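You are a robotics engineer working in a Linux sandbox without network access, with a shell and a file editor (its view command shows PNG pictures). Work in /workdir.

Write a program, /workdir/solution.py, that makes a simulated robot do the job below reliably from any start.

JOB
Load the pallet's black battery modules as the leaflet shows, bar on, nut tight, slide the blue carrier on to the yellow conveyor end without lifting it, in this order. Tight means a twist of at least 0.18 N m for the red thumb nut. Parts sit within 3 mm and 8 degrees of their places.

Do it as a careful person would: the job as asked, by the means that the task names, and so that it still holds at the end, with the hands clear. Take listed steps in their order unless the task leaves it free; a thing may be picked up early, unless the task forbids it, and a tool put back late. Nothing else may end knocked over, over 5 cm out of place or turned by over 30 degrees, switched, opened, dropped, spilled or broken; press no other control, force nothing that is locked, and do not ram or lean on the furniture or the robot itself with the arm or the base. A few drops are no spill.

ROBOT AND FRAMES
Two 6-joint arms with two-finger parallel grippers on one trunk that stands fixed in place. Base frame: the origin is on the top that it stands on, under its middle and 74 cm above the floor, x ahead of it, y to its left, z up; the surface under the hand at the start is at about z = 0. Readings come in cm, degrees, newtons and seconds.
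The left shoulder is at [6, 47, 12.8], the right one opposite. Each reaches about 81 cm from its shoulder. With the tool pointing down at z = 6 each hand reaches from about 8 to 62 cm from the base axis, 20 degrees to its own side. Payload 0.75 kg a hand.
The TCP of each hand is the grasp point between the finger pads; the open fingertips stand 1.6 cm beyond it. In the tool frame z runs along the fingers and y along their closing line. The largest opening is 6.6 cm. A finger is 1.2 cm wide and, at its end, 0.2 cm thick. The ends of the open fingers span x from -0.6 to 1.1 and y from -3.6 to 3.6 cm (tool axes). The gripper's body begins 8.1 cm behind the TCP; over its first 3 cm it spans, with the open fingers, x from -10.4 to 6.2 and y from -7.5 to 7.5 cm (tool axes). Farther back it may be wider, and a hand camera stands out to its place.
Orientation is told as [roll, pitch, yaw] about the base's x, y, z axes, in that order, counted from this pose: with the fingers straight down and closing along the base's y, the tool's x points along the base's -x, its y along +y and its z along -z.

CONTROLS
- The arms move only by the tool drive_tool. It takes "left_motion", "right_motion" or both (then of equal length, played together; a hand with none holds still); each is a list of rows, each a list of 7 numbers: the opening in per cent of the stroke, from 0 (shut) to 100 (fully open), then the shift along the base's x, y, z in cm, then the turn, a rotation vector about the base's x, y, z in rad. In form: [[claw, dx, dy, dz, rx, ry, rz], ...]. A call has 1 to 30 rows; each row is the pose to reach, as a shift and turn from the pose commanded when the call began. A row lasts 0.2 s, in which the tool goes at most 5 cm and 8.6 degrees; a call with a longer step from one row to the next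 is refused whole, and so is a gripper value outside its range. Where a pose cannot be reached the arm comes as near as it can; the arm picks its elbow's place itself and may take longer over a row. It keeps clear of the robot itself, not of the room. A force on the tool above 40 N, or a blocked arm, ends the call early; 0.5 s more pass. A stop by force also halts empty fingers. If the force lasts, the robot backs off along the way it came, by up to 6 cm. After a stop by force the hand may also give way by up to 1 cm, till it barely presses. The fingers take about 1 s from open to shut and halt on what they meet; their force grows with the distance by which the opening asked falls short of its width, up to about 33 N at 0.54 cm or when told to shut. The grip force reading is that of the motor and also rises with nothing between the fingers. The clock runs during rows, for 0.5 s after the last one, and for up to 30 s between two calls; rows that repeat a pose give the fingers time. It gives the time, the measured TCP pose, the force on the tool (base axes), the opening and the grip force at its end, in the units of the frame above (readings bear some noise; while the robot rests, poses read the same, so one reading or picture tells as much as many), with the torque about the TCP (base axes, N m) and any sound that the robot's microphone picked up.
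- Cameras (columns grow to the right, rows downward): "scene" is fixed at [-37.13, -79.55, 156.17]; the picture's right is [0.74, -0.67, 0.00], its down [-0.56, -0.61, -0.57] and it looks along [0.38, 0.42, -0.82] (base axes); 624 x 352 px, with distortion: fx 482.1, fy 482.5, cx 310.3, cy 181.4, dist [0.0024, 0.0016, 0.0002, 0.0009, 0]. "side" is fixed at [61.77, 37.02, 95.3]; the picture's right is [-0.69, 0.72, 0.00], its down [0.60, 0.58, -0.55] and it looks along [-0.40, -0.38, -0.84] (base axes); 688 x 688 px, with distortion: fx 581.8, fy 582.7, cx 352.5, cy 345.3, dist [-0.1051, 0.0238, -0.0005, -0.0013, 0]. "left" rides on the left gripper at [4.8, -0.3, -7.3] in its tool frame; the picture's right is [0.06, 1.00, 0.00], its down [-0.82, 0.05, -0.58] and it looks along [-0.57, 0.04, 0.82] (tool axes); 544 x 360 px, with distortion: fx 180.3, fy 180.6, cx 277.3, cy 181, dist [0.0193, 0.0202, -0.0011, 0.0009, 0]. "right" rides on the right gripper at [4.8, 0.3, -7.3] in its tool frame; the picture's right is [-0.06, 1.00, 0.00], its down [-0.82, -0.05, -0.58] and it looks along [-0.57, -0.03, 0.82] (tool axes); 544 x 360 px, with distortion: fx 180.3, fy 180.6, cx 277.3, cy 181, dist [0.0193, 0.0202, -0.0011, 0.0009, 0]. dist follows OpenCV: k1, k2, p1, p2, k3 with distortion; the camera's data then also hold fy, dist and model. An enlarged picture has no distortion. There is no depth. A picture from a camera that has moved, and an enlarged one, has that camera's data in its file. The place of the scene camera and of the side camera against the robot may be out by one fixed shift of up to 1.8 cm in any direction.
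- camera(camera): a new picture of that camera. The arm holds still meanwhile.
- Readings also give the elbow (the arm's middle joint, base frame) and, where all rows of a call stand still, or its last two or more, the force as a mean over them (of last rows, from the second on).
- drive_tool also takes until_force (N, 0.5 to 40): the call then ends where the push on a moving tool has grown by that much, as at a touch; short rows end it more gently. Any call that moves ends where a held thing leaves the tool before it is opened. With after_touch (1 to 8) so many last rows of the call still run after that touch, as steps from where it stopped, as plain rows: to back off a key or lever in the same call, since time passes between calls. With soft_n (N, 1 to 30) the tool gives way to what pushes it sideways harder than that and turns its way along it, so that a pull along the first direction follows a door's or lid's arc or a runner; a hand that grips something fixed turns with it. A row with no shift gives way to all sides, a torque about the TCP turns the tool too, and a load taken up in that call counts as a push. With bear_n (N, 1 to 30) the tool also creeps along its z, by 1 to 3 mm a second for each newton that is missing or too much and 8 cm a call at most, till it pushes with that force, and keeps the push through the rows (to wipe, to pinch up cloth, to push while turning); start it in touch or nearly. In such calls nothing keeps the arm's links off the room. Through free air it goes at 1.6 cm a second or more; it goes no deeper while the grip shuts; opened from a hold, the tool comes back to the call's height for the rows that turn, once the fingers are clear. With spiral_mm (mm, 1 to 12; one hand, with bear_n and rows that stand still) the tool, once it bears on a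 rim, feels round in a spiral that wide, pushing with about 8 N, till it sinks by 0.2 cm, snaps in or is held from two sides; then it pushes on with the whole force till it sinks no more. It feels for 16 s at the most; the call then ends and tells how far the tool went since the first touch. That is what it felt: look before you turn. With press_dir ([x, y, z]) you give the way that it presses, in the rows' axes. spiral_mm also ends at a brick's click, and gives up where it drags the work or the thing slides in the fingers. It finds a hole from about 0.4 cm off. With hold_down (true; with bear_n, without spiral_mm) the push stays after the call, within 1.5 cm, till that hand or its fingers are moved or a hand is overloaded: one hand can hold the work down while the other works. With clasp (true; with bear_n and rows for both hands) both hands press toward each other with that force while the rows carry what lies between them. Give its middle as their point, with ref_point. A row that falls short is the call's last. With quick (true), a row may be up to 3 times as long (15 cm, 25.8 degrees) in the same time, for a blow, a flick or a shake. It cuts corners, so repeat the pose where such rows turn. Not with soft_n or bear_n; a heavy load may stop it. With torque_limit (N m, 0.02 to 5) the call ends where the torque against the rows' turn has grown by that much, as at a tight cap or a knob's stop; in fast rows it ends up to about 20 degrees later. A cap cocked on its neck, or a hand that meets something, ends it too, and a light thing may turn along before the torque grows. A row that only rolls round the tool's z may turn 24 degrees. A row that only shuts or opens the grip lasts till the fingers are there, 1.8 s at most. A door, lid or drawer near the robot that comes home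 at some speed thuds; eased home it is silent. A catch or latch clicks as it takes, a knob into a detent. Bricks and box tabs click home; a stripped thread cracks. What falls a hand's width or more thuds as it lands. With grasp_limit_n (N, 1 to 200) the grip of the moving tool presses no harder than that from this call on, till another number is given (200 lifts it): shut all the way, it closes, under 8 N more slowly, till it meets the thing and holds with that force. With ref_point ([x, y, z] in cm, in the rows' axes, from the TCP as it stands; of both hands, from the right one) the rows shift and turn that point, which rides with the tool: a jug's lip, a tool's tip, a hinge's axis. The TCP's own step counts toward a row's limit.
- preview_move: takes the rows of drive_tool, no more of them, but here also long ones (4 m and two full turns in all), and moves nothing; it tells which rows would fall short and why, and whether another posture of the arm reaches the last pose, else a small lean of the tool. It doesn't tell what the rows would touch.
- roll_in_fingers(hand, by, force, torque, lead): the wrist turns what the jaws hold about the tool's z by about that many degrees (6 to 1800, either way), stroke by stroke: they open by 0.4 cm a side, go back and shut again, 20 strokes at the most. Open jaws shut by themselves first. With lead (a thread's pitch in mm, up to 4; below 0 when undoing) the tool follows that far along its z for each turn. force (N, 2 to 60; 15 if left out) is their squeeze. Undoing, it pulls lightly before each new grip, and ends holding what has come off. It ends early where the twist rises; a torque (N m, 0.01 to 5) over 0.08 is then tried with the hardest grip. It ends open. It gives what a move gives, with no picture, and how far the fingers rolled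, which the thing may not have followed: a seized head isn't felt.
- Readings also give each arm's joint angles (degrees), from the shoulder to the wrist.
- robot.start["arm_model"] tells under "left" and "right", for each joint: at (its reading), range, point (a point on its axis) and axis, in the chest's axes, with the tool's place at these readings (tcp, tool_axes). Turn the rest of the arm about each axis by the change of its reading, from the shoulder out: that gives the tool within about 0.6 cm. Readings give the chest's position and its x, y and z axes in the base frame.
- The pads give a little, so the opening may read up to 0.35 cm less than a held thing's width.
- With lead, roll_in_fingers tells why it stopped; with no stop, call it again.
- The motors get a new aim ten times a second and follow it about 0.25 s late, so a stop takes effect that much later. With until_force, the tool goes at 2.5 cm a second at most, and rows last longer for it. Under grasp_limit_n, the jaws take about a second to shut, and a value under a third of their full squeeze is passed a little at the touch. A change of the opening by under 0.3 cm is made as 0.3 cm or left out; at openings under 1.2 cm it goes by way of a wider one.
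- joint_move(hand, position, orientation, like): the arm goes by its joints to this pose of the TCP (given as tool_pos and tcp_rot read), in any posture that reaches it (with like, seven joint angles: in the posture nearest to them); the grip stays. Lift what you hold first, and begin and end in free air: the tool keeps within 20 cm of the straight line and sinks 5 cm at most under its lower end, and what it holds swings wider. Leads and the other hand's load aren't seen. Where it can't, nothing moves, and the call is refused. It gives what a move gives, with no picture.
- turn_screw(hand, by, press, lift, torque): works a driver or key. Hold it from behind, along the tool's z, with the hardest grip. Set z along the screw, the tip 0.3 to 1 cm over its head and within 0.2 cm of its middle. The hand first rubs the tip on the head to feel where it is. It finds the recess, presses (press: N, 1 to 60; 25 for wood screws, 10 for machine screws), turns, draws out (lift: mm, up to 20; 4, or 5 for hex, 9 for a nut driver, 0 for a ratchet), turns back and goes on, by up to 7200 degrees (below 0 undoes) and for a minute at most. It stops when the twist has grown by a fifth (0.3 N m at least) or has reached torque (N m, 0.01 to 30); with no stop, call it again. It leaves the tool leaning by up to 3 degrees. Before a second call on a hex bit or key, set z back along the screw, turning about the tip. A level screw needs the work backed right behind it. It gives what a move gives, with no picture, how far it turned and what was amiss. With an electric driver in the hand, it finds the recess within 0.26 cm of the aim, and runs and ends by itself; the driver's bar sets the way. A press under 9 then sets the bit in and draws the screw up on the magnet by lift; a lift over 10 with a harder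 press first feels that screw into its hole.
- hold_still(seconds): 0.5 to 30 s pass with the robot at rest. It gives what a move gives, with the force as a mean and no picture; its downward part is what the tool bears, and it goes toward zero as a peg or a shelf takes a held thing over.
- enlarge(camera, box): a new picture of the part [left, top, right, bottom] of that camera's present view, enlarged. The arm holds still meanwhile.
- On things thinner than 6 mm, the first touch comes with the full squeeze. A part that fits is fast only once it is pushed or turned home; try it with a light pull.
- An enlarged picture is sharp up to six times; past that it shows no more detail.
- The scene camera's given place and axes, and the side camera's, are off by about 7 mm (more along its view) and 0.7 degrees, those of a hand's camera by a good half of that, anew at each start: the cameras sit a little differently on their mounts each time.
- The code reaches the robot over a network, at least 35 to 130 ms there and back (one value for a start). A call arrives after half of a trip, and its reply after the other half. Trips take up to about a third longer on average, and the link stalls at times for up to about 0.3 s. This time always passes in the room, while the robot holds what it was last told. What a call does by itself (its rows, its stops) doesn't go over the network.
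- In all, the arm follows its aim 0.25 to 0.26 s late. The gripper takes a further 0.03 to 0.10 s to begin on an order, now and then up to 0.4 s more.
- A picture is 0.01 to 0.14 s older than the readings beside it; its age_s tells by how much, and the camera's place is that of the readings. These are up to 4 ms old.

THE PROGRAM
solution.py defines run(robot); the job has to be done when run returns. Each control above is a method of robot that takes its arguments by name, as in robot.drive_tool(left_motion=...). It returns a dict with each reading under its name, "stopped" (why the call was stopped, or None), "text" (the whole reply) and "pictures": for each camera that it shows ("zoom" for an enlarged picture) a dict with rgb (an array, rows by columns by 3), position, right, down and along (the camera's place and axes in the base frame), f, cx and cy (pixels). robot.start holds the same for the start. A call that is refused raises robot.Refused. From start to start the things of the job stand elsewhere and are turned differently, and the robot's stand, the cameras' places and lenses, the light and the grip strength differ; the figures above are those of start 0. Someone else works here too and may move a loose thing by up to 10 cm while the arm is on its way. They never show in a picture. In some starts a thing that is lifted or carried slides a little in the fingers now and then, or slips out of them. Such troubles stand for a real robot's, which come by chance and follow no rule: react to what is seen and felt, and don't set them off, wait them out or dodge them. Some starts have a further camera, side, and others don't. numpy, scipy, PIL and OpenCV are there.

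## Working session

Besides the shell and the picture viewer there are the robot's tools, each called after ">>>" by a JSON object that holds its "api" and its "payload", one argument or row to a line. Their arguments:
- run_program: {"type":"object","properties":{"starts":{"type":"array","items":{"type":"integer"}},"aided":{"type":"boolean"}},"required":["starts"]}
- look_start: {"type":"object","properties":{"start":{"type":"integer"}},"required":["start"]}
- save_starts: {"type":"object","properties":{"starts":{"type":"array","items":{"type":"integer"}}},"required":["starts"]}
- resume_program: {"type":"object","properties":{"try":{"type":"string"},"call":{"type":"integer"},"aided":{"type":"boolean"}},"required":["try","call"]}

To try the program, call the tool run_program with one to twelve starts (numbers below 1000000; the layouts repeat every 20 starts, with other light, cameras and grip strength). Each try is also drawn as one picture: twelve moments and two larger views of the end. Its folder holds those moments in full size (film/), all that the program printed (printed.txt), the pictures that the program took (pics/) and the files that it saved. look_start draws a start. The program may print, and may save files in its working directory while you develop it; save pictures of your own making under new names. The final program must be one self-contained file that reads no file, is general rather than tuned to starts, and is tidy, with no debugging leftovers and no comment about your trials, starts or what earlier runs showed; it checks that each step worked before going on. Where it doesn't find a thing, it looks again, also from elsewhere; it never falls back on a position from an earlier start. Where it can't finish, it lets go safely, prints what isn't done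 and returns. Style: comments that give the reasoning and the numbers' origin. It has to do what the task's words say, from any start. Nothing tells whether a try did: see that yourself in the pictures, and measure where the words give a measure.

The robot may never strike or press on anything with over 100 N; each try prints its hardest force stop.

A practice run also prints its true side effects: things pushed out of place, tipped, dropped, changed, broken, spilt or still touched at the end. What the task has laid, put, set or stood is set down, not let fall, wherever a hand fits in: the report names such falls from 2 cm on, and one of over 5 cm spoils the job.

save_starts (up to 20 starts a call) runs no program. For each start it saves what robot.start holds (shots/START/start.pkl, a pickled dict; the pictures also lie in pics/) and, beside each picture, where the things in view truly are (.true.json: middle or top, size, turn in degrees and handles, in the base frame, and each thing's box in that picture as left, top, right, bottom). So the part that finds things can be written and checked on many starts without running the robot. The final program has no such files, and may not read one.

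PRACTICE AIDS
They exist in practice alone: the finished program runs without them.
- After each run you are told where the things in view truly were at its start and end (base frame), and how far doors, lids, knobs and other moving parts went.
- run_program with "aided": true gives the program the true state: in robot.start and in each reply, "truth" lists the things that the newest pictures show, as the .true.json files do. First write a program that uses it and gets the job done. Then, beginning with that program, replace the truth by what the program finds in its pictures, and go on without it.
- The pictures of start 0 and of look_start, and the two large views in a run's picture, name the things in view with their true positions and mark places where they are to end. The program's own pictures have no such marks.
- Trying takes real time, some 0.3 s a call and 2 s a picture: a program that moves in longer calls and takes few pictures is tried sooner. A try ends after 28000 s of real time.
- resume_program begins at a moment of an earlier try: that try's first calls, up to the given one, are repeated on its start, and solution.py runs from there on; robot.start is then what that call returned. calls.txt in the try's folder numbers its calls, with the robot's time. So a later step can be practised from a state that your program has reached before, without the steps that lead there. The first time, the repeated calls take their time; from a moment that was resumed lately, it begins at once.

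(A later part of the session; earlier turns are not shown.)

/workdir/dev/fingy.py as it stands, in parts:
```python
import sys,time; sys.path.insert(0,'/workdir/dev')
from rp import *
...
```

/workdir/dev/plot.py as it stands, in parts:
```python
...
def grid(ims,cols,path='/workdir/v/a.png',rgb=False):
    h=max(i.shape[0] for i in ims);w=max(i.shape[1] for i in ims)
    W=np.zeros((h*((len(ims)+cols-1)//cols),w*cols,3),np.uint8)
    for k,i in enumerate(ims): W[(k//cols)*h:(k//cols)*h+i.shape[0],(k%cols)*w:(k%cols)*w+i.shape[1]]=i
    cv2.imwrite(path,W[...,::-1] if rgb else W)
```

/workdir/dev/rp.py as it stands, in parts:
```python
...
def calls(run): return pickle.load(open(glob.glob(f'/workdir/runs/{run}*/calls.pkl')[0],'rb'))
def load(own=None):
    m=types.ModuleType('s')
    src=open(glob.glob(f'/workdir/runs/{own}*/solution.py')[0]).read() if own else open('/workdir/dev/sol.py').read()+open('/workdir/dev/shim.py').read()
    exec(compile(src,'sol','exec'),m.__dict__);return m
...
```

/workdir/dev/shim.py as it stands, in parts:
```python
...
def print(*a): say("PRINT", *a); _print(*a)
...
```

>>> {"api": "run_program", "payload": {
  "starts": [200,201,202,203,204]
}}

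```text
start 200: the program ran to its end; ended at 655 s after 406 calls; force stops 1, the hardest at 43 N; side effects: none; picture: runs/037_start200/film.png
truly, at the start (base frame, cm): compact battery module middle [40.2, 34.3, 8.3], turned -109.0 degrees; compact battery module middle [40.0, 27.5, 8.3], turned -60.0 degrees; compact battery module middle [39.5, 20.8, 8.3], turned -128.0 degrees; compact battery module middle [39.2, 14.0, 8.3], turned -95.0 degrees; compact battery module middle [31.2, 34.6, 8.3], turned -78.0 degrees; compact battery module middle [30.9, 27.8, 8.3], turned -87.0 degrees; compact battery module middle [30.8, 21.1, 8.3], turned -109.0 degrees; compact battery module middle [30.6, 14.2, 8.3], turned -119.0 degrees; hold-down bar middle [42.7, -28.5, 5.5], turned -83.0 degrees; red thumb nut middle [44.7, -44.9, 5.7], turned -83.0 degrees; blue carrier middle [27.5, -10.2, 10.4], turned -90.0 degrees; conveyor roller middle [27.5, -24.3, 3.0], turned to 0.0 degrees (shut 0.0, open 360.0); shallow cardboard tray middle [35.3, 24.3, 5.0], turned -92.0 degrees; conveyor roller middle [27.5, -29.3, 3.0], turned to 0.0 degrees (shut 0.0, open 360.0); quarter pallet middle [35.3, 24.3, 1.8], turned -92.0 degrees; conveyor roller middle [27.5, -34.4, 3.0], turned to 0.0 degrees (shut 0.0, open 360.0)
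truly, at the end (base frame, cm): compact battery module middle [14.2, -1.2, 2.3], turned 14.0 degrees; compact battery module middle [22.0, -48.7, 9.4], turned -74.0 degrees; compact battery module middle [31.5, -33.8, 9.7], turned -90.0 degrees; compact battery module middle [31.6, -47.0, 9.7], turned -90.0 degrees; compact battery module middle [23.7, -42.3, 10.2], turned -87.0 degrees; compact battery module middle [23.5, -54.6, 10.2], turned -90.0 degrees; compact battery module middle [31.5, -40.4, 9.7], turned -89.0 degrees; compact battery module middle [31.5, -53.6, 9.7], turned -90.0 degrees; hold-down bar middle [42.7, -28.5, 5.5], turned -83.0 degrees; red thumb nut middle [44.7, -44.9, 5.7], turned -83.0 degrees; blue carrier middle [27.5, -43.6, 10.4], turned -90.0 degrees; conveyor roller middle [27.5, -39.4, 3.0], turned to 788.9 degrees (shut 0.0, open 360.0); conveyor roller middle [27.5, -44.5, 3.0], turned to 559.8 degrees (shut 0.0, open 360.0); conveyor roller middle [27.5, -34.4, 3.0], turned to 1021.6 degrees (shut 0.0, open 360.0); conveyor roller middle [27.5, -49.5, 3.0], turned to 331.3 degrees (shut 0.0, open 360.0); conveyor roller middle [27.5, -29.3, 3.0], turned to 1205.1 degrees (shut 0.0, open 360.0)
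truly, parts that move: conveyor roller turns from 0 (shut) to 360 (open) degrees: 0 at the start, 0 to 1206.3 on the way, 1206.3 at the end; conveyor roller turns from 0 (shut) to 360 (open) degrees: 0 at the start, 0 to 1205.1 on the way, 1205.1 at the end; conveyor roller turns from 0 (shut) to 360 (open) degrees: 0 at the start, 0 to 1021.6 on the way, 1021.6 at the end; conveyor roller turns from 0 (shut) to 360 (open) degrees: 0 at the start, 0 to 788.9 on the way, 788.9 at the end; conveyor roller turns from 0 (shut) to 360 (open) degrees: 0 at the start, 0 to 559.8 on the way, 559.8 at the end; conveyor roller turns from 0 (shut) to 360 (open) degrees: 0 at the start, 0 to 331.3 on the way, 331.3 at the end; conveyor roller turns from 0 (shut) to 360 (open) degrees: -0 at the start, -0 to 123 on the way, 123 at the end; conveyor roller turns from 0 (shut) to 360 (open) degrees: -0 at the start, -0 to 342.1 on the way, 342.1 at the end
Calibrated on 10 pictures, with a misfit of 0.7 sigma.
The module: it slipped out of the fingers.
The module: the hand was held up on its way.
The module: its pocket isn't where it was.
The module: it is no longer where it was.
The module: its pocket isn't where it was.
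The module: its pocket isn't where it was.
The module: its pocket isn't where it was.
The module: its pocket isn't where it was.
The module: its pocket isn't where it was.
The module: stopped in row 5 (right hand): the force on the tool passed its limit at 43 N (the readings are from after the stop); the commanded pose is now the measured one.
Stopped: the carrier is no longer to be seen. Not done: loading the modules, putting the bar on, tightening the nut, sliding the carrier.

start 201: the program ran to its end; ended at 597 s after 407 calls; force stops 0; side effects: none; picture: runs/037_start201/film.png
truly, at the start (base frame, cm): compact battery module middle [34.0, 31.6, 8.3], turned -104.0 degrees; compact battery module middle [34.4, 24.8, 8.3], turned -56.0 degrees; compact battery module middle [34.4, 18.1, 8.3], turned -123.0 degrees; compact battery module middle [34.7, 11.2, 8.3], turned -91.0 degrees; compact battery module middle [25.0, 31.1, 8.3], turned -73.0 degrees; compact battery module middle [25.2, 24.3, 8.3], turned -83.0 degrees; compact battery module middle [25.7, 17.6, 8.3], turned -105.0 degrees; compact battery module middle [26.1, 10.7, 8.3], turned -115.0 degrees; hold-down bar middle [46.5, -39.4, 5.5], turned -85.0 degrees; red thumb nut middle [47.9, -55.9, 5.7], turned -85.0 degrees; blue carrier middle [32.5, -15.2, 10.4], turned -90.0 degrees; shallow cardboard tray middle [30.0, 21.2, 5.0], turned -87.0 degrees; quarter pallet middle [30.0, 21.2, 1.8], turned -87.0 degrees; conveyor roller middle [32.5, -29.3, 3.0], turned to 0.0 degrees (shut 0.0, open 360.0); conveyor roller middle [32.5, -34.3, 3.0], turned to 0.0 degrees (shut 0.0, open 360.0); conveyor roller middle [32.5, -39.4, 3.0], turned to 0.0 degrees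 (shut 0.0, open 360.0)
truly, at the end (base frame, cm): compact battery module middle [28.5, -38.6, 9.7], turned -89.0 degrees; compact battery module middle [28.5, -51.9, 9.7], turned -90.0 degrees; compact battery module middle [36.6, -45.2, 9.7], turned -90.0 degrees; compact battery module middle [36.5, -58.4, 9.7], turned -89.0 degrees; compact battery module middle [28.5, -45.3, 9.7], turned -90.0 degrees; compact battery module middle [28.5, -58.5, 9.7], turned -90.0 degrees; compact battery module middle [36.5, -38.6, 9.7], turned -90.0 degrees; compact battery module middle [36.5, -51.9, 9.7], turned -90.0 degrees; hold-down bar middle [32.5, -48.7, 14.5], turned -90.0 degrees; red thumb nut middle [32.5, -48.6, 15.7], turned -143.0 degrees; blue carrier middle [32.5, -48.6, 10.4], turned -90.0 degrees; conveyor roller middle [32.5, -39.4, 3.0], turned to 1019.8 degrees (shut 0.0, open 360.0); conveyor roller middle [32.5, -44.4, 3.0], turned to 788.1 degrees (shut 0.0, open 360.0); conveyor roller middle [32.5, -34.3, 3.0], turned to 1204.6 degrees (shut 0.0, open 360.0); conveyor roller middle [32.5, -49.5, 3.0], turned to 556.7 degrees (shut 0.0, open 360.0); conveyor roller middle [32.5, -29.3, 3.0], turned to 1205.4 degrees (shut 0.0, open 360.0)
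truly, parts that move: conveyor roller turns from 0 (shut) to 360 (open) degrees: 0 at the start, 0 to 1205.4 on the way, 1205.4 at the end; conveyor roller turns from 0 (shut) to 360 (open) degrees: 0 at the start, 0 to 1204.6 on the way, 1204.6 at the end; conveyor roller turns from 0 (shut) to 360 (open) degrees: 0 at the start, 0 to 1019.8 on the way, 1019.8 at the end; conveyor roller turns from 0 (shut) to 360 (open) degrees: 0 at the start, 0 to 788.1 on the way, 788.1 at the end; conveyor roller turns from 0 (shut) to 360 (open) degrees: 0 at the start, 0 to 556.8 on the way, 556.7 at the end; conveyor roller turns from 0 (shut) to 360 (open) degrees: -0 at the start, -5.2 to 10.5 on the way, -3.7 at the end; conveyor roller turns from 0 (shut) to 360 (open) degrees: -0 at the start, -2.3 to 6.1 on the way, -0.8 at the end; conveyor roller turns from 0 (shut) to 360 (open) degrees: -0 at the start, -0 to 6.7 on the way, 6.7 at the end
Calibrated on 10 pictures, with a misfit of 0.7 sigma.
The module: it slipped out of the fingers.
The nut is down on the bar, and tight with 0.28 N m.
The carrier stands on the yellow end, against the stop.

start 202: the program ran to its end; ended at 675 s after 440 calls; force stops 0; side effects: none; picture: runs/037_start202/film.png
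truly, at the start (base frame, cm): compact battery module middle [25.6, 31.1, 8.3], turned -95.0 degrees; compact battery module middle [27.0, 24.4, 8.3], turned -47.0 degrees; compact battery module middle [28.0, 17.8, 8.3], turned -115.0 degrees; compact battery module middle [29.3, 11.1, 8.3], turned -82.0 degrees; compact battery module middle [16.8, 29.3, 8.3], turned -65.0 degrees; compact battery module middle [18.0, 22.6, 8.3], turned -74.0 degrees; compact battery module middle [19.5, 16.1, 8.3], turned -96.0 degrees; compact battery module middle [20.8, 9.3, 8.3], turned -106.0 degrees; hold-down bar middle [49.8, -35.8, 5.5], turned -97.0 degrees; red thumb nut middle [47.7, -52.2, 5.7], turned -97.0 degrees; blue carrier middle [32.5, -15.2, 10.4], turned -90.0 degrees; conveyor roller middle [32.5, -29.3, 3.0], turned to 0.0 degrees (shut 0.0, open 360.0); shallow cardboard tray middle [23.2, 20.2, 5.0], turned -79.0 degrees; quarter pallet middle [23.2, 20.2, 1.8], turned -79.0 degrees; conveyor roller middle [32.5, -34.3, 3.0], turned to 0.0 degrees (shut 0.0, open 360.0); conveyor roller middle [32.5, -39.4, 3.0], turned to 0.0 degrees (shut 0.0, open 360.0)
truly, at the end (base frame, cm): compact battery module middle [28.5, -38.7, 9.7], turned -91.0 degrees; compact battery module middle [28.6, -52.0, 9.7], turned -90.0 degrees; compact battery module middle [36.5, -45.4, 9.7], turned -91.0 degrees; compact battery module middle [36.6, -58.6, 9.7], turned -90.0 degrees; compact battery module middle [28.5, -45.3, 9.7], turned -90.0 degrees; compact battery module middle [28.5, -58.5, 9.7], turned -90.0 degrees; compact battery module middle [36.6, -38.8, 9.7], turned -88.0 degrees; compact battery module middle [36.5, -52.0, 9.7], turned -90.0 degrees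; hold-down bar middle [32.6, -48.7, 14.5], turned -91.0 degrees; red thumb nut middle [32.6, -48.6, 15.7], turned -138.0 degrees; blue carrier middle [32.6, -48.6, 10.4], turned -90.0 degrees; conveyor roller middle [32.5, -39.4, 3.0], turned to 1023.7 degrees (shut 0.0, open 360.0); conveyor roller middle [32.5, -44.4, 3.0], turned to 791.4 degrees (shut 0.0, open 360.0); conveyor roller middle [32.5, -34.3, 3.0], turned to 1203.4 degrees (shut 0.0, open 360.0); conveyor roller middle [32.5, -49.5, 3.0], turned to 560.8 degrees (shut 0.0, open 360.0); conveyor roller middle [32.5, -29.3, 3.0], turned to 1210.6 degrees (shut 0.0, open 360.0)
truly, parts that move: conveyor roller turns from 0 (shut) to 360 (open) degrees: 0 at the start, 0 to 1210.6 on the way, 1210.6 at the end; conveyor roller turns from 0 (shut) to 360 (open) degrees: 0 at the start, 0 to 1203.4 on the way, 1203.4 at the end; conveyor roller turns from 0 (shut) to 360 (open) degrees: 0 at the start, 0 to 1023.7 on the way, 1023.7 at the end; conveyor roller turns from 0 (shut) to 360 (open) degrees: 0 at the start, 0 to 791.5 on the way, 791.4 at the end; conveyor roller turns from 0 (shut) to 360 (open) degrees: 0 at the start, 0 to 560.8 on the way, 560.8 at the end; conveyor roller turns from 0 (shut) to 360 (open) degrees: -0 at the start, -9.3 to 5.4 on the way, 0.9 at the end; conveyor roller turns from 0 (shut) to 360 (open) degrees: -0 at the start, -9.2 to 5.6 on the way, -9.2 at the end; conveyor roller turns from 0 (shut) to 360 (open) degrees: -0 at the start, -0 to 16 on the way, 16 at the end
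Calibrated on 10 pictures, with a misfit of 0.8 sigma.
The module: it is no longer where it was.
The nut is down on the bar, and tight with 0.27 N m.
The carrier stands on the yellow end, against the stop.

start 203: the program ran to its end; ended at 574 s after 392 calls; force stops 0; side effects: none; picture: runs/037_start203/film.png
truly, at the start (base frame, cm): compact battery module middle [41.3, 40.9, 8.3], turned -130.0 degrees; compact battery module middle [38.8, 34.7, 8.3], turned -81.0 degrees; compact battery module middle [35.9, 28.6, 8.3], turned -149.0 degrees; compact battery module middle [33.2, 22.3, 8.3], turned -116.0 degrees; compact battery module middle [33.0, 44.4, 8.3], turned -99.0 degrees; compact battery module middle [30.3, 38.2, 8.3], turned -108.0 degrees; compact battery module middle [27.8, 31.9, 8.3], turned -130.0 degrees; compact battery module middle [25.2, 25.6, 8.3], turned -140.0 degrees; hold-down bar middle [44.7, -27.3, 5.5], turned -90.0 degrees; red thumb nut middle [44.8, -43.8, 5.7], turned -90.0 degrees; blue carrier middle [27.5, -0.2, 10.4], turned -90.0 degrees; shallow cardboard tray middle [33.2, 33.3, 5.0], turned -113.0 degrees; conveyor roller middle [27.5, -44.6, 3.0], turned to 0.0 degrees (shut 0.0, open 360.0); conveyor roller middle [27.5, -39.5, 3.0], turned to 0.0 degrees (shut 0.0, open 360.0); quarter pallet middle [33.2, 33.3, 1.8], turned -113.0 degrees; conveyor roller middle [27.5, -34.5, 3.0], turned to 0.0 degrees (shut 0.0, open 360.0)
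truly, at the end (base frame, cm): compact battery module middle [23.4, -30.4, 9.7], turned -90.0 degrees; compact battery module middle [23.4, -43.5, 9.7], turned -90.0 degrees; compact battery module middle [31.4, -30.3, 9.7], turned -89.0 degrees; compact battery module middle [31.4, -43.5, 9.7], turned -90.0 degrees; compact battery module middle [23.4, -23.7, 9.7], turned -90.0 degrees; compact battery module middle [23.3, -37.0, 9.7], turned -90.0 degrees; compact battery module middle [31.3, -23.8, 9.7], turned -90.0 degrees; compact battery module middle [31.4, -36.9, 9.7], turned -89.0 degrees; hold-down bar middle [27.3, -33.6, 14.5], turned -85.0 degrees; red thumb nut middle [27.4, -33.6, 15.7], turned -128.0 degrees; blue carrier middle [27.4, -33.6, 10.4], turned -90.0 degrees; conveyor roller middle [27.5, -39.5, 3.0], turned to 331.4 degrees (shut 0.0, open 360.0); conveyor roller middle [27.5, -44.6, 3.0], turned to 98.3 degrees (shut 0.0, open 360.0); conveyor roller middle [27.5, -34.5, 3.0], turned to 563.3 degrees (shut 0.0, open 360.0); shallow cardboard tray middle [33.2, 33.3, 5.0], turned -113.0 degrees; conveyor roller middle [27.5, -29.4, 3.0], turned to 795.0 degrees (shut 0.0, open 360.0)
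truly, parts that move: conveyor roller turns from 0 (shut) to 360 (open) degrees: 0 at the start, 0 to 98.4 on the way, 98.3 at the end; conveyor roller turns from 0 (shut) to 360 (open) degrees: 0 at the start, 0 to 331.5 on the way, 331.4 at the end; conveyor roller turns from 0 (shut) to 360 (open) degrees: 0 at the start, 0 to 563.3 on the way, 563.3 at the end; conveyor roller turns from 0 (shut) to 360 (open) degrees: 0 at the start, 0 to 795 on the way, 795 at the end; conveyor roller turns from 0 (shut) to 360 (open) degrees: 0 at the start, 0 to 1025.4 on the way, 1025.4 at the end; conveyor roller turns from 0 (shut) to 360 (open) degrees: 0 at the start, 0 to 0 on the way, 0 at the end; conveyor roller turns from 0 (shut) to 360 (open) degrees: 0 at the start, 0 to 0 on the way, 0 at the end; conveyor roller turns from 0 (shut) to 360 (open) degrees: 20.8 at the start, 19.7 to 23.3 on the way, 23.3 at the end
Calibrated on 10 pictures, with a misfit of 0.9 sigma.
The module: it slipped out of the fingers.
The module: it slipped out of the fingers.
The nut is down on the bar, and tight with 0.27 N m.
The carrier stands on the yellow end, against the stop.

start 204: the program ran to its end; ended at 545 s after 361 calls; force stops 0; side effects: none; picture: runs/037_start204/film.png
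truly, at the start (base frame, cm): compact battery module middle [23.0, 31.3, 8.3], turned -84.0 degrees; compact battery module middle [25.7, 25.1, 8.3], turned -36.0 degrees; compact battery module middle [28.0, 18.7, 8.3], turned -103.0 degrees; compact battery module middle [30.6, 12.4, 8.3], turned -71.0 degrees; compact battery module middle [14.7, 27.8, 8.3], turned -53.0 degrees; compact battery module middle [17.2, 21.5, 8.3], turned -63.0 degrees; compact battery module middle [20.0, 15.4, 8.3], turned -85.0 degrees; compact battery module middle [22.6, 9.0, 8.3], turned -95.0 degrees; hold-down bar middle [48.4, -36.6, 5.5], turned -93.0 degrees; red thumb nut middle [47.4, -53.0, 5.7], turned -93.0 degrees; blue carrier middle [32.5, -15.2, 10.4], turned -90.0 degrees; shallow cardboard tray middle [22.8, 20.2, 5.0], turned -67.0 degrees; conveyor roller middle [32.5, -29.3, 3.0], turned to 0.0 degrees (shut 0.0, open 360.0); quarter pallet middle [22.8, 20.2, 1.8], turned -67.0 degrees; conveyor roller middle [32.5, -34.3, 3.0], turned to 0.0 degrees (shut 0.0, open 360.0); conveyor roller middle [32.5, -39.4, 3.0], turned to 0.0 degrees (shut 0.0, open 360.0)
truly, at the end (base frame, cm): compact battery module middle [28.5, -5.4, 9.7], turned -90.0 degrees; compact battery module middle [28.5, -18.6, 9.7], turned -90.0 degrees; compact battery module middle [36.6, -12.0, 9.7], turned -89.0 degrees; compact battery module middle [36.5, -18.6, 9.7], turned -91.0 degrees; compact battery module middle [28.5, -12.1, 9.7], turned -90.0 degrees; compact battery module middle [28.5, -25.3, 9.7], turned -90.0 degrees; compact battery module middle [36.5, -5.4, 9.7], turned -89.0 degrees; compact battery module middle [36.4, -25.3, 9.7], turned -90.0 degrees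; hold-down bar middle [32.5, -15.3, 14.5], turned -90.0 degrees; red thumb nut middle [32.5, -15.4, 16.3], turned -148.0 degrees; blue carrier middle [32.5, -15.4, 10.4], turned -90.0 degrees; conveyor roller middle [32.5, -39.4, 3.0], turned to 0.0 degrees (shut 0.0, open 360.0); conveyor roller middle [32.5, -44.4, 3.0], turned to 0.0 degrees (shut 0.0, open 360.0); conveyor roller middle [32.5, -34.3, 3.0], turned to 0.0 degrees (shut 0.0, open 360.0); conveyor roller middle [32.5, -49.5, 3.0], turned to 0.0 degrees (shut 0.0, open 360.0); conveyor roller middle [32.5, -29.3, 3.0], turned to 0.0 degrees (shut 0.0, open 360.0)
truly, parts that move: conveyor roller turns from 0 (shut) to 360 (open) degrees: 0 at the start, 0 to 0 on the way, 0 at the end; conveyor roller turns from 0 (shut) to 360 (open) degrees: 0 at the start, 0 to 0 on the way, 0 at the end; conveyor roller turns from 0 (shut) to 360 (open) degrees: 0 at the start, 0 to 0 on the way, 0 at the end; conveyor roller turns from 0 (shut) to 360 (open) degrees: 0 at the start, 0 to 0 on the way, 0 at the end; conveyor roller turns from 0 (shut) to 360 (open) degrees: 0 at the start, 0 to 0 on the way, 0 at the end; conveyor roller turns from 0 (shut) to 360 (open) degrees: -0 at the start, -3.6 to 7.9 on the way, 4 at the end; conveyor roller turns from 0 (shut) to 360 (open) degrees: -0 at the start, -9.4 to 2 on the way, -9.4 at the end; conveyor roller turns from 0 (shut) to 360 (open) degrees: -0 at the start, -0 to 15.1 on the way, 15.1 at the end
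Calibrated on 10 pictures, with a misfit of 0.7 sigma.
The module: it slipped out of the fingers.
The nut: something is in the hand's way.
Stopped: no nut is to be seen. Not done: tightening the nut, sliding the carrier.
```

View /workdir/runs/037_start200/film.png

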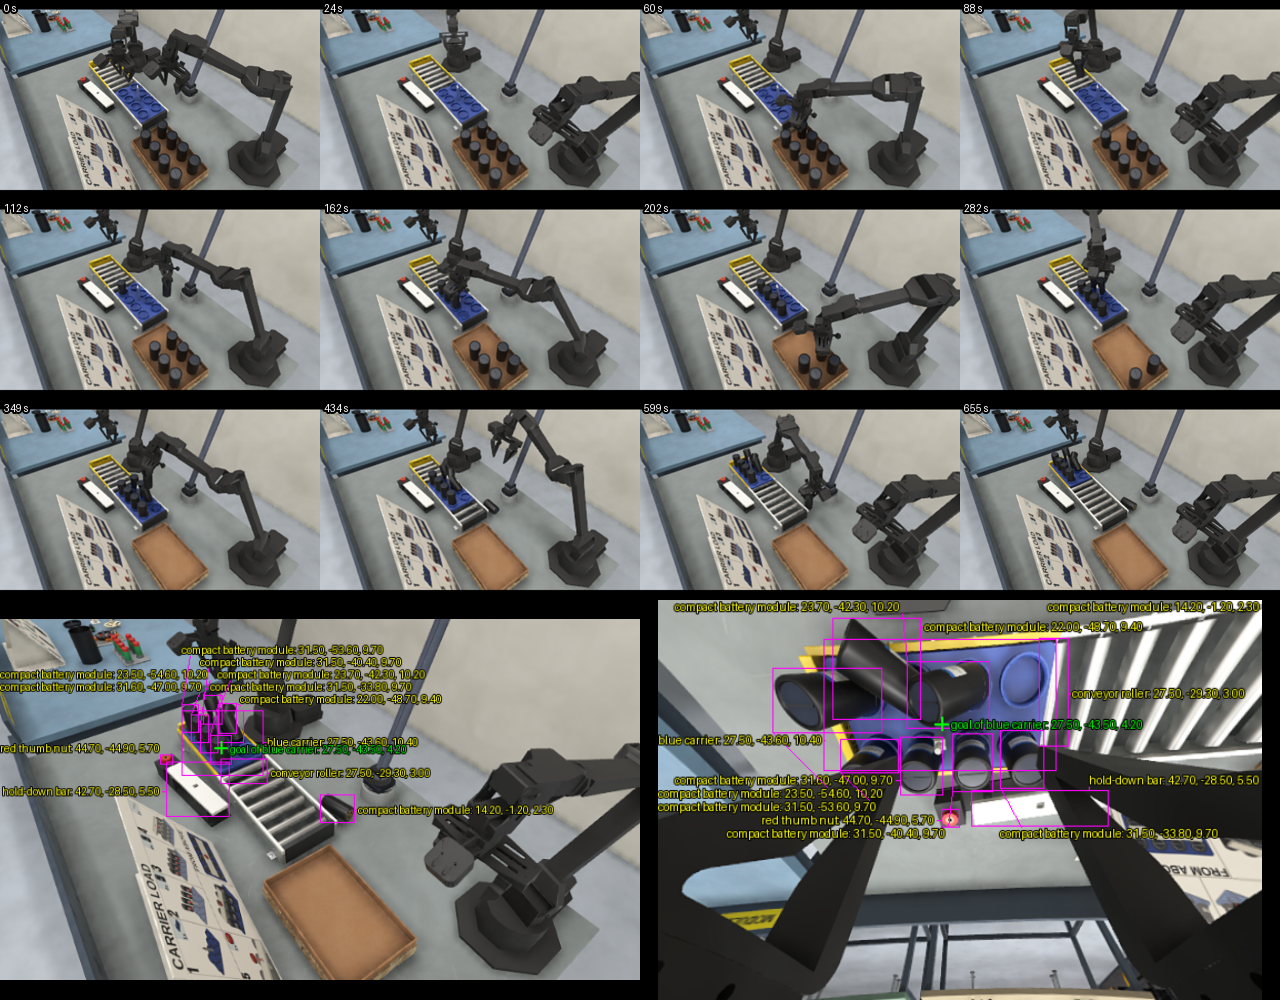

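```bash
cd /workdir; ls runs/037_start200 runs/037_start200/film; ls runs/037_start200/pics | wc -l; ls runs/037_start200/pics | head -8;  head -3 runs/037_start200/calls.txt; cat runs/037_start200/pics/$(ls runs/037_start200/pics | grep json | sed -n 20p)
```

```text
runs/037_start200:
calls.txt
film
film.png
pics
printed.txt
solution.py

runs/037_start200/film:
00_0s.png
01_24s.png
02_60s.png
03_88s.png
04_112s.png
05_162s.png
06_202s.png
07_282s.png
08_349s.png
09_434s.png
10_599s.png
11_655s.png
228
000_left.json
000_left.png
000_right.json
000_right.png
000_scene.json
000_scene.png
000_side.json
000_side.png
1 1.0 s drive_tool
2 1.9 s joint_move
3 4.5 s drive_tool
{"position": [31.2, 24.05, 36.93], "right": [-0.005, 0.9998, 0.0183], "down": [0.8375, -0.0057, 0.5464], "along": [0.5464, 0.018, -0.8374], "f": 338.2, "cx": 283.4, "cy": 329.3, "age_s": 0.025}
```

```bash
cd /workdir && awk '$2>=318 && $2<=440' runs/037_start200/calls.txt | awk '{printf "%s:%s:%s ", $1,$2,substr($4,1,5)} END{print ""}'; ls runs/037_start200/pics | grep png | tr '\n' ' '
```

```text
202:318.3:drive 203:318.4:enlar 204:320.9:drive 205:321.0:enlar 206:323.4:drive 207:326.3:drive 208:326.4:enlar 209:330.5:drive 210:333.4:drive 211:333.5:enlar 212:337.0:drive 213:340.8:drive 214:341.0:enlar 215:343.0:drive 216:344.4:drive 217:348.7:drive 218:348.8:enlar 219:350.5:drive 220:352.1:drive 221:352.9:joint 222:354.5:drive 223:354.7:enlar 224:356.6:drive 225:358.1:drive 226:359.1:drive 227:361.4:drive 228:362.8:drive 229:367.1:drive 230:369.8:drive 231:369.9:enlar 232:374.4:drive 233:374.6:enlar 234:376.5:drive 235:377.9:drive 236:380.8:drive 237:380.9:enlar 238:382.6:drive 239:382.8:enlar 240:385.3:drive 241:385.5:enlar 242:387.6:drive 243:389.0:drive 244:390.1:drive 245:391.5:drive 246:393.0:drive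 247:397.4:drive 248:397.6:enlar 249:402.3:drive 250:402.4:enlar 251:403.9:drive 252:405.2:drive 253:409.6:drive 254:409.8:enlar 255:411.2:drive 256:411.3:enlar 257:413.2:drive 258:413.4:enlar 259:415.6:drive 260:415.7:enlar 261:418.5:drive 262:421.1:drive 263:421.3:enlar 264:424.5:drive 265:424.6:enlar 266:426.8:drive 267:426.9:enlar 268:430.6:drive 269:430.7:enlar 270:434.4:drive 271:434.5:enlar 272:438.2:drive 273:438.3:enlar 
000_left.png 000_right.png 000_scene.png 000_side.png 010_left.png 014_zoom.png 016_zoom.png 017_zoom.png 020_zoom.png 021_zoom.png 023_zoom.png 026_zoom.png 030_zoom.png 031_zoom.png 033_zoom.png 036_zoom.png 038_zoom.png 041_zoom.png 043_left.png 046_zoom.png 048_zoom.png 053_zoom.png 064_zoom.png 069_zoom.png 071_zoom.png 075_zoom.png 082_zoom.png 089_zoom.png 099_zoom.png 104_zoom.png 106_zoom.png 109_zoom.png 117_zoom.png 121_zoom.png 123_zoom.png 131_zoom.png 137_zoom.png 143_zoom.png 145_zoom.png 152_zoom.png 157_zoom.png 162_zoom.png 171_zoom.png 176_zoom.png 178_zoom.png 185_zoom.png 191_zoom.png 196_zoom.png 205_zoom.png 209_zoom.png 211_zoom.png 217_zoom.png 223_zoom.png 235_zoom.png 237_zoom.png 239_zoom.png 241_zoom.png 244_zoom.png 248_zoom.png 251_zoom.png 256_zoom.png 261_zoom.png 270_zoom.png 272_zoom.png 276_zoom.png 278_zoom.png 280_zoom.png 288_zoom.png 290_zoom.png 295_zoom.png 297_zoom.png 299_zoom.png 301_zoom.png 304_zoom.png 306_zoom.png 308_zoom.png 310_zoom.png 313_zoom.png 315_zoom.png 330_zoom.png 332_zoom.png 336_zoom.png 338_zoom.png 340_zoom.png 348_zoom.png 350_zoom.png 352_zoom.png 356_zoom.png 358_zoom.png 361_zoom.png 368_zoom.png 370_zoom.png 374_zoom.png 376_zoom.png 379_zoom.png 386_zoom.png 388_zoom.png 392_zoom.png 394_zoom.png 396_zoom.png 404_zoom.png 406_zoom.png 410_zoom.png 412_zoom.png 414_zoom.png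 422_zoom.png 424_zoom.png 426_zoom.png 430_zoom.png 432_zoom.png 441_zoom.png 448_zoom.png 450_zoom.png 452_zoom.png 
```

```bash
cd /workdir && cat > dev/pm.py <<'EOF'
"""pm.py RUN t0 t1 [cols]: montage of the pictures taken between two robot times"""
import sys,glob,cv2,json,numpy as np
sys.path.insert(0,'/workdir/dev')
from plot import grid
d=glob.glob(f'/workdir/runs/{sys.argv[1]}*')[0]
C=[l.split() for l in open(d+'/calls.txt')]
C=[c for c in C if c[3] in('camera','enlarge')]
P=sorted(p for p in glob.glob(d+'/pics/*.png') if '/000_' not in p)
assert len(C)==len(P),(len(C),len(P))
ims=[]
for c,p in zip(C,P):
    if float(sys.argv[2])<=float(c[1])<=float(sys.argv[3]):
        im=cv2.imread(p); im=(255*(im/255.)**.75).astype(np.uint8)
        j=json.load(open(p[:-3]+'json'))
        cv2.putText(im,f"{c[0]} {c[1]}s {np.round(j['position'],1)}",(5,20),0,.6,(0,255,255),2); ims.append(im)
grid(ims,int(sys.argv[4]) if len(sys.argv)>4 else 3)
print(len(ims))
EOF
cat dev/plot.py | head -20; python3 dev/pm.py 037_start200 290 372
```

```text
import numpy as np,cv2
def panel(series,title='',w=260,h=190,line=False):
    im=np.full((h,w,3),255,np.uint8)
    X=np.concatenate([np.asarray(s[0],float) for s in series]);Y=np.concatenate([np.asarray(s[1],float) for s in series])
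    x0,x1,y0,y1=np.nanmin(X),np.nanmax(X)+1e-9,np.nanmin(Y),np.nanmax(Y)+1e-9
    f=lambda x,y:(int(10+(x-x0)/(x1-x0)*(w-20)),int(h-15-(y-y0)/(y1-y0)*(h-35)))
    cv2.line(im,f(x0,0),f(x1,0),(200,200,200));cv2.line(im,f(0,y0),f(0,y1),(200,200,200))
    for s,c in zip(series,[(200,0,0),(0,0,220),(0,150,0),(0,0,0),(200,0,200),(0,170,170)]):
        P=[f(x,y) for x,y in zip(*s) if np.isfinite(x+y)]
        for p in P: cv2.circle(im,p,1,c,-1)
        if line: cv2.polylines(im,[np.array(P)],False,c)
    cv2.putText(im,f'{title} y[{y0:.2f},{y1:.2f}]',(2,12),0,.4,(0,0,0));cv2.putText(im,f'x[{x0:.2f},{x1:.2f}]',(2,h-2),0,.4,(0,0,0))
    cv2.rectangle(im,(0,0),(w-1,h-1),(0,0,0));return im
def grid(ims,cols,path='/workdir/v/a.png',rgb=False):
    h=max(i.shape[0] for i in ims);w=max(i.shape[1] for i in ims)
    W=np.zeros((h*((len(ims)+cols-1)//cols),w*cols,3),np.uint8)
    for k,i in enumerate(ims): W[(k//cols)*h:(k//cols)*h+i.shape[0],(k%cols)*w:(k%cols)*w+i.shape[1]]=i
    cv2.imwrite(path,W[...,::-1] if rgb else W)
11
```

View /workdir/v/a.png

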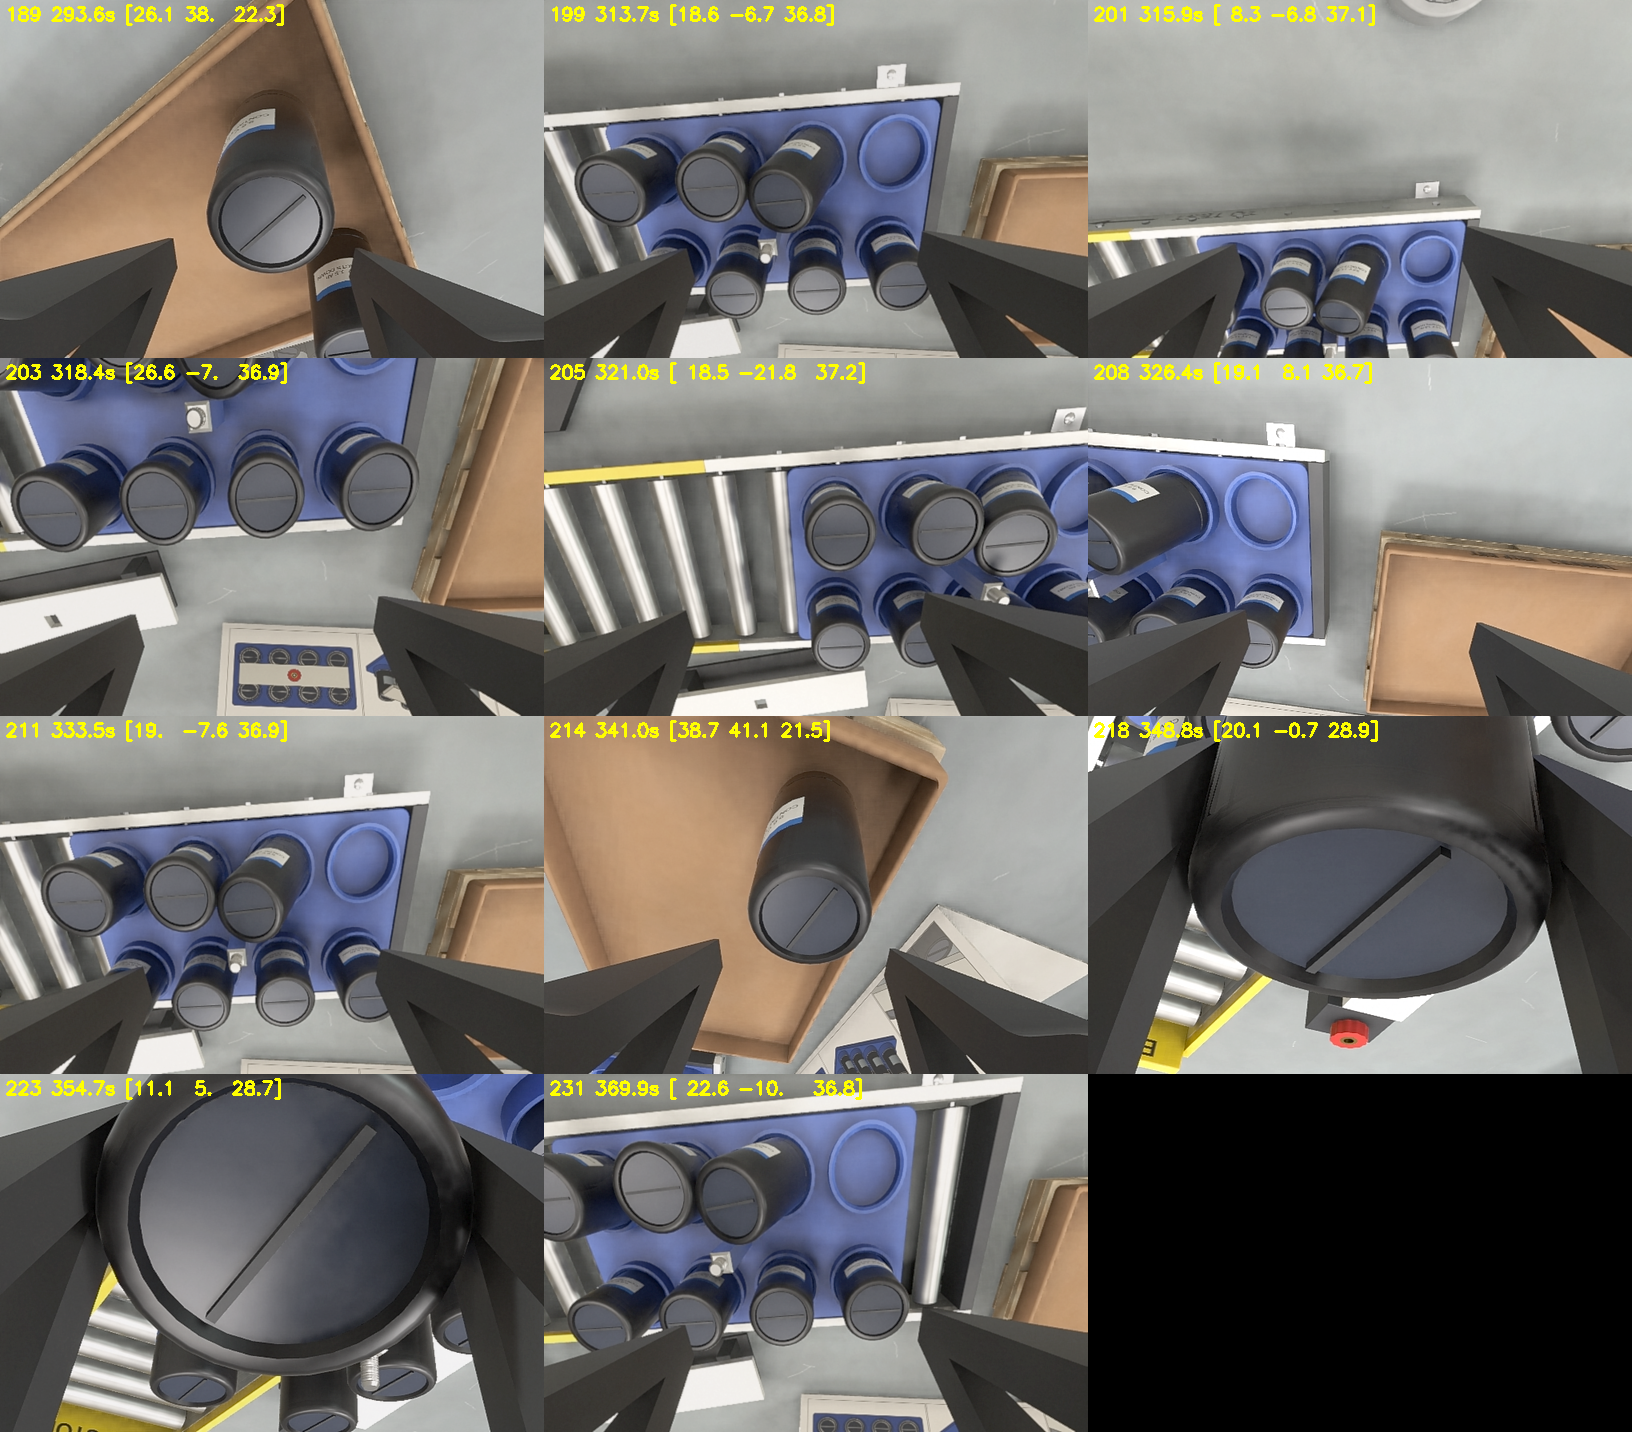

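```bash
cd /workdir && awk '$2>=395' runs/037_start204/calls.txt | awk '{printf "%s:%s:%s ", $1,$2,substr($4,1,5)} END{print ""}'; python3 dev/pm.py 037_start204 415 515
```

```text
254:395.3:drive 255:397.7:drive 256:397.8:enlar 257:399.7:drive 258:399.8:enlar 259:402.5:drive 260:402.6:camer 261:404.9:drive 262:405.0:enlar 263:410.0:drive 264:410.1:enlar 265:412.0:drive 266:413.0:drive 267:413.9:drive 268:414.9:drive 269:415.9:drive 270:417.3:drive 271:420.9:drive 272:421.0:enlar 273:421.3:enlar 274:422.9:drive 275:423.9:drive 276:424.9:drive 277:426.7:drive 278:426.8:enlar 279:428.0:drive 280:430.2:drive 281:431.6:drive 282:435.2:drive 283:435.3:camer 284:438.6:drive 285:438.7:enlar 286:442.2:drive 287:442.3:enlar 288:443.8:drive 289:445.7:drive 290:449.9:drive 291:450.0:enlar 292:450.1:enlar 293:451.6:drive 294:452.6:drive 295:453.5:drive 296:454.5:drive 297:455.9:drive 298:456.0:enlar 299:458.4:drive 300:459.4:drive 301:461.2:drive 302:462.2:drive 303:465.8:drive 304:465.9:enlar 305:466.9:drive 306:467.9:drive 307:468.9:drive 308:469.9:drive 309:471.3:drive 310:472.3:drive 311:475.8:drive 312:476.8:drive 313:478.2:drive 314:479.2:drive 315:482.6:drive 316:482.7:enlar 317:483.7:drive 318:484.9:drive 319:486.5:drive 320:488.7:drive 321:490.1:drive 322:491.3:drive 323:493.7:drive 324:493.8:enlar 325:495.6:drive 326:495.7:enlar 327:498.0:drive 328:498.1:enlar 329:500.3:drive 330:500.4:enlar 331:502.4:drive 332:505.7:drive 333:505.8:enlar 334:509.5:drive 335:511.9:drive 336:512.0:enlar 337:513.8:drive 338:513.9:enlar 339:516.2:drive 340:516.3:enlar 341:518.5:drive 342:518.6:enlar 343:520.6:drive 344:523.8:drive 345:523.9:enlar 346:527.3:drive 347:529.1:drive 348:529.2:camer 349:532.5:drive 350:532.5:enlar 351:535.0:drive 352:535.0:camer 353:536.9:drive 354:537.0:enlar 355:540.6:drive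 356:540.7:camer 357:542.8:drive 358:542.9:camer 359:543.0:camer 360:544.2:drive 361:545.4:drive 
18
```

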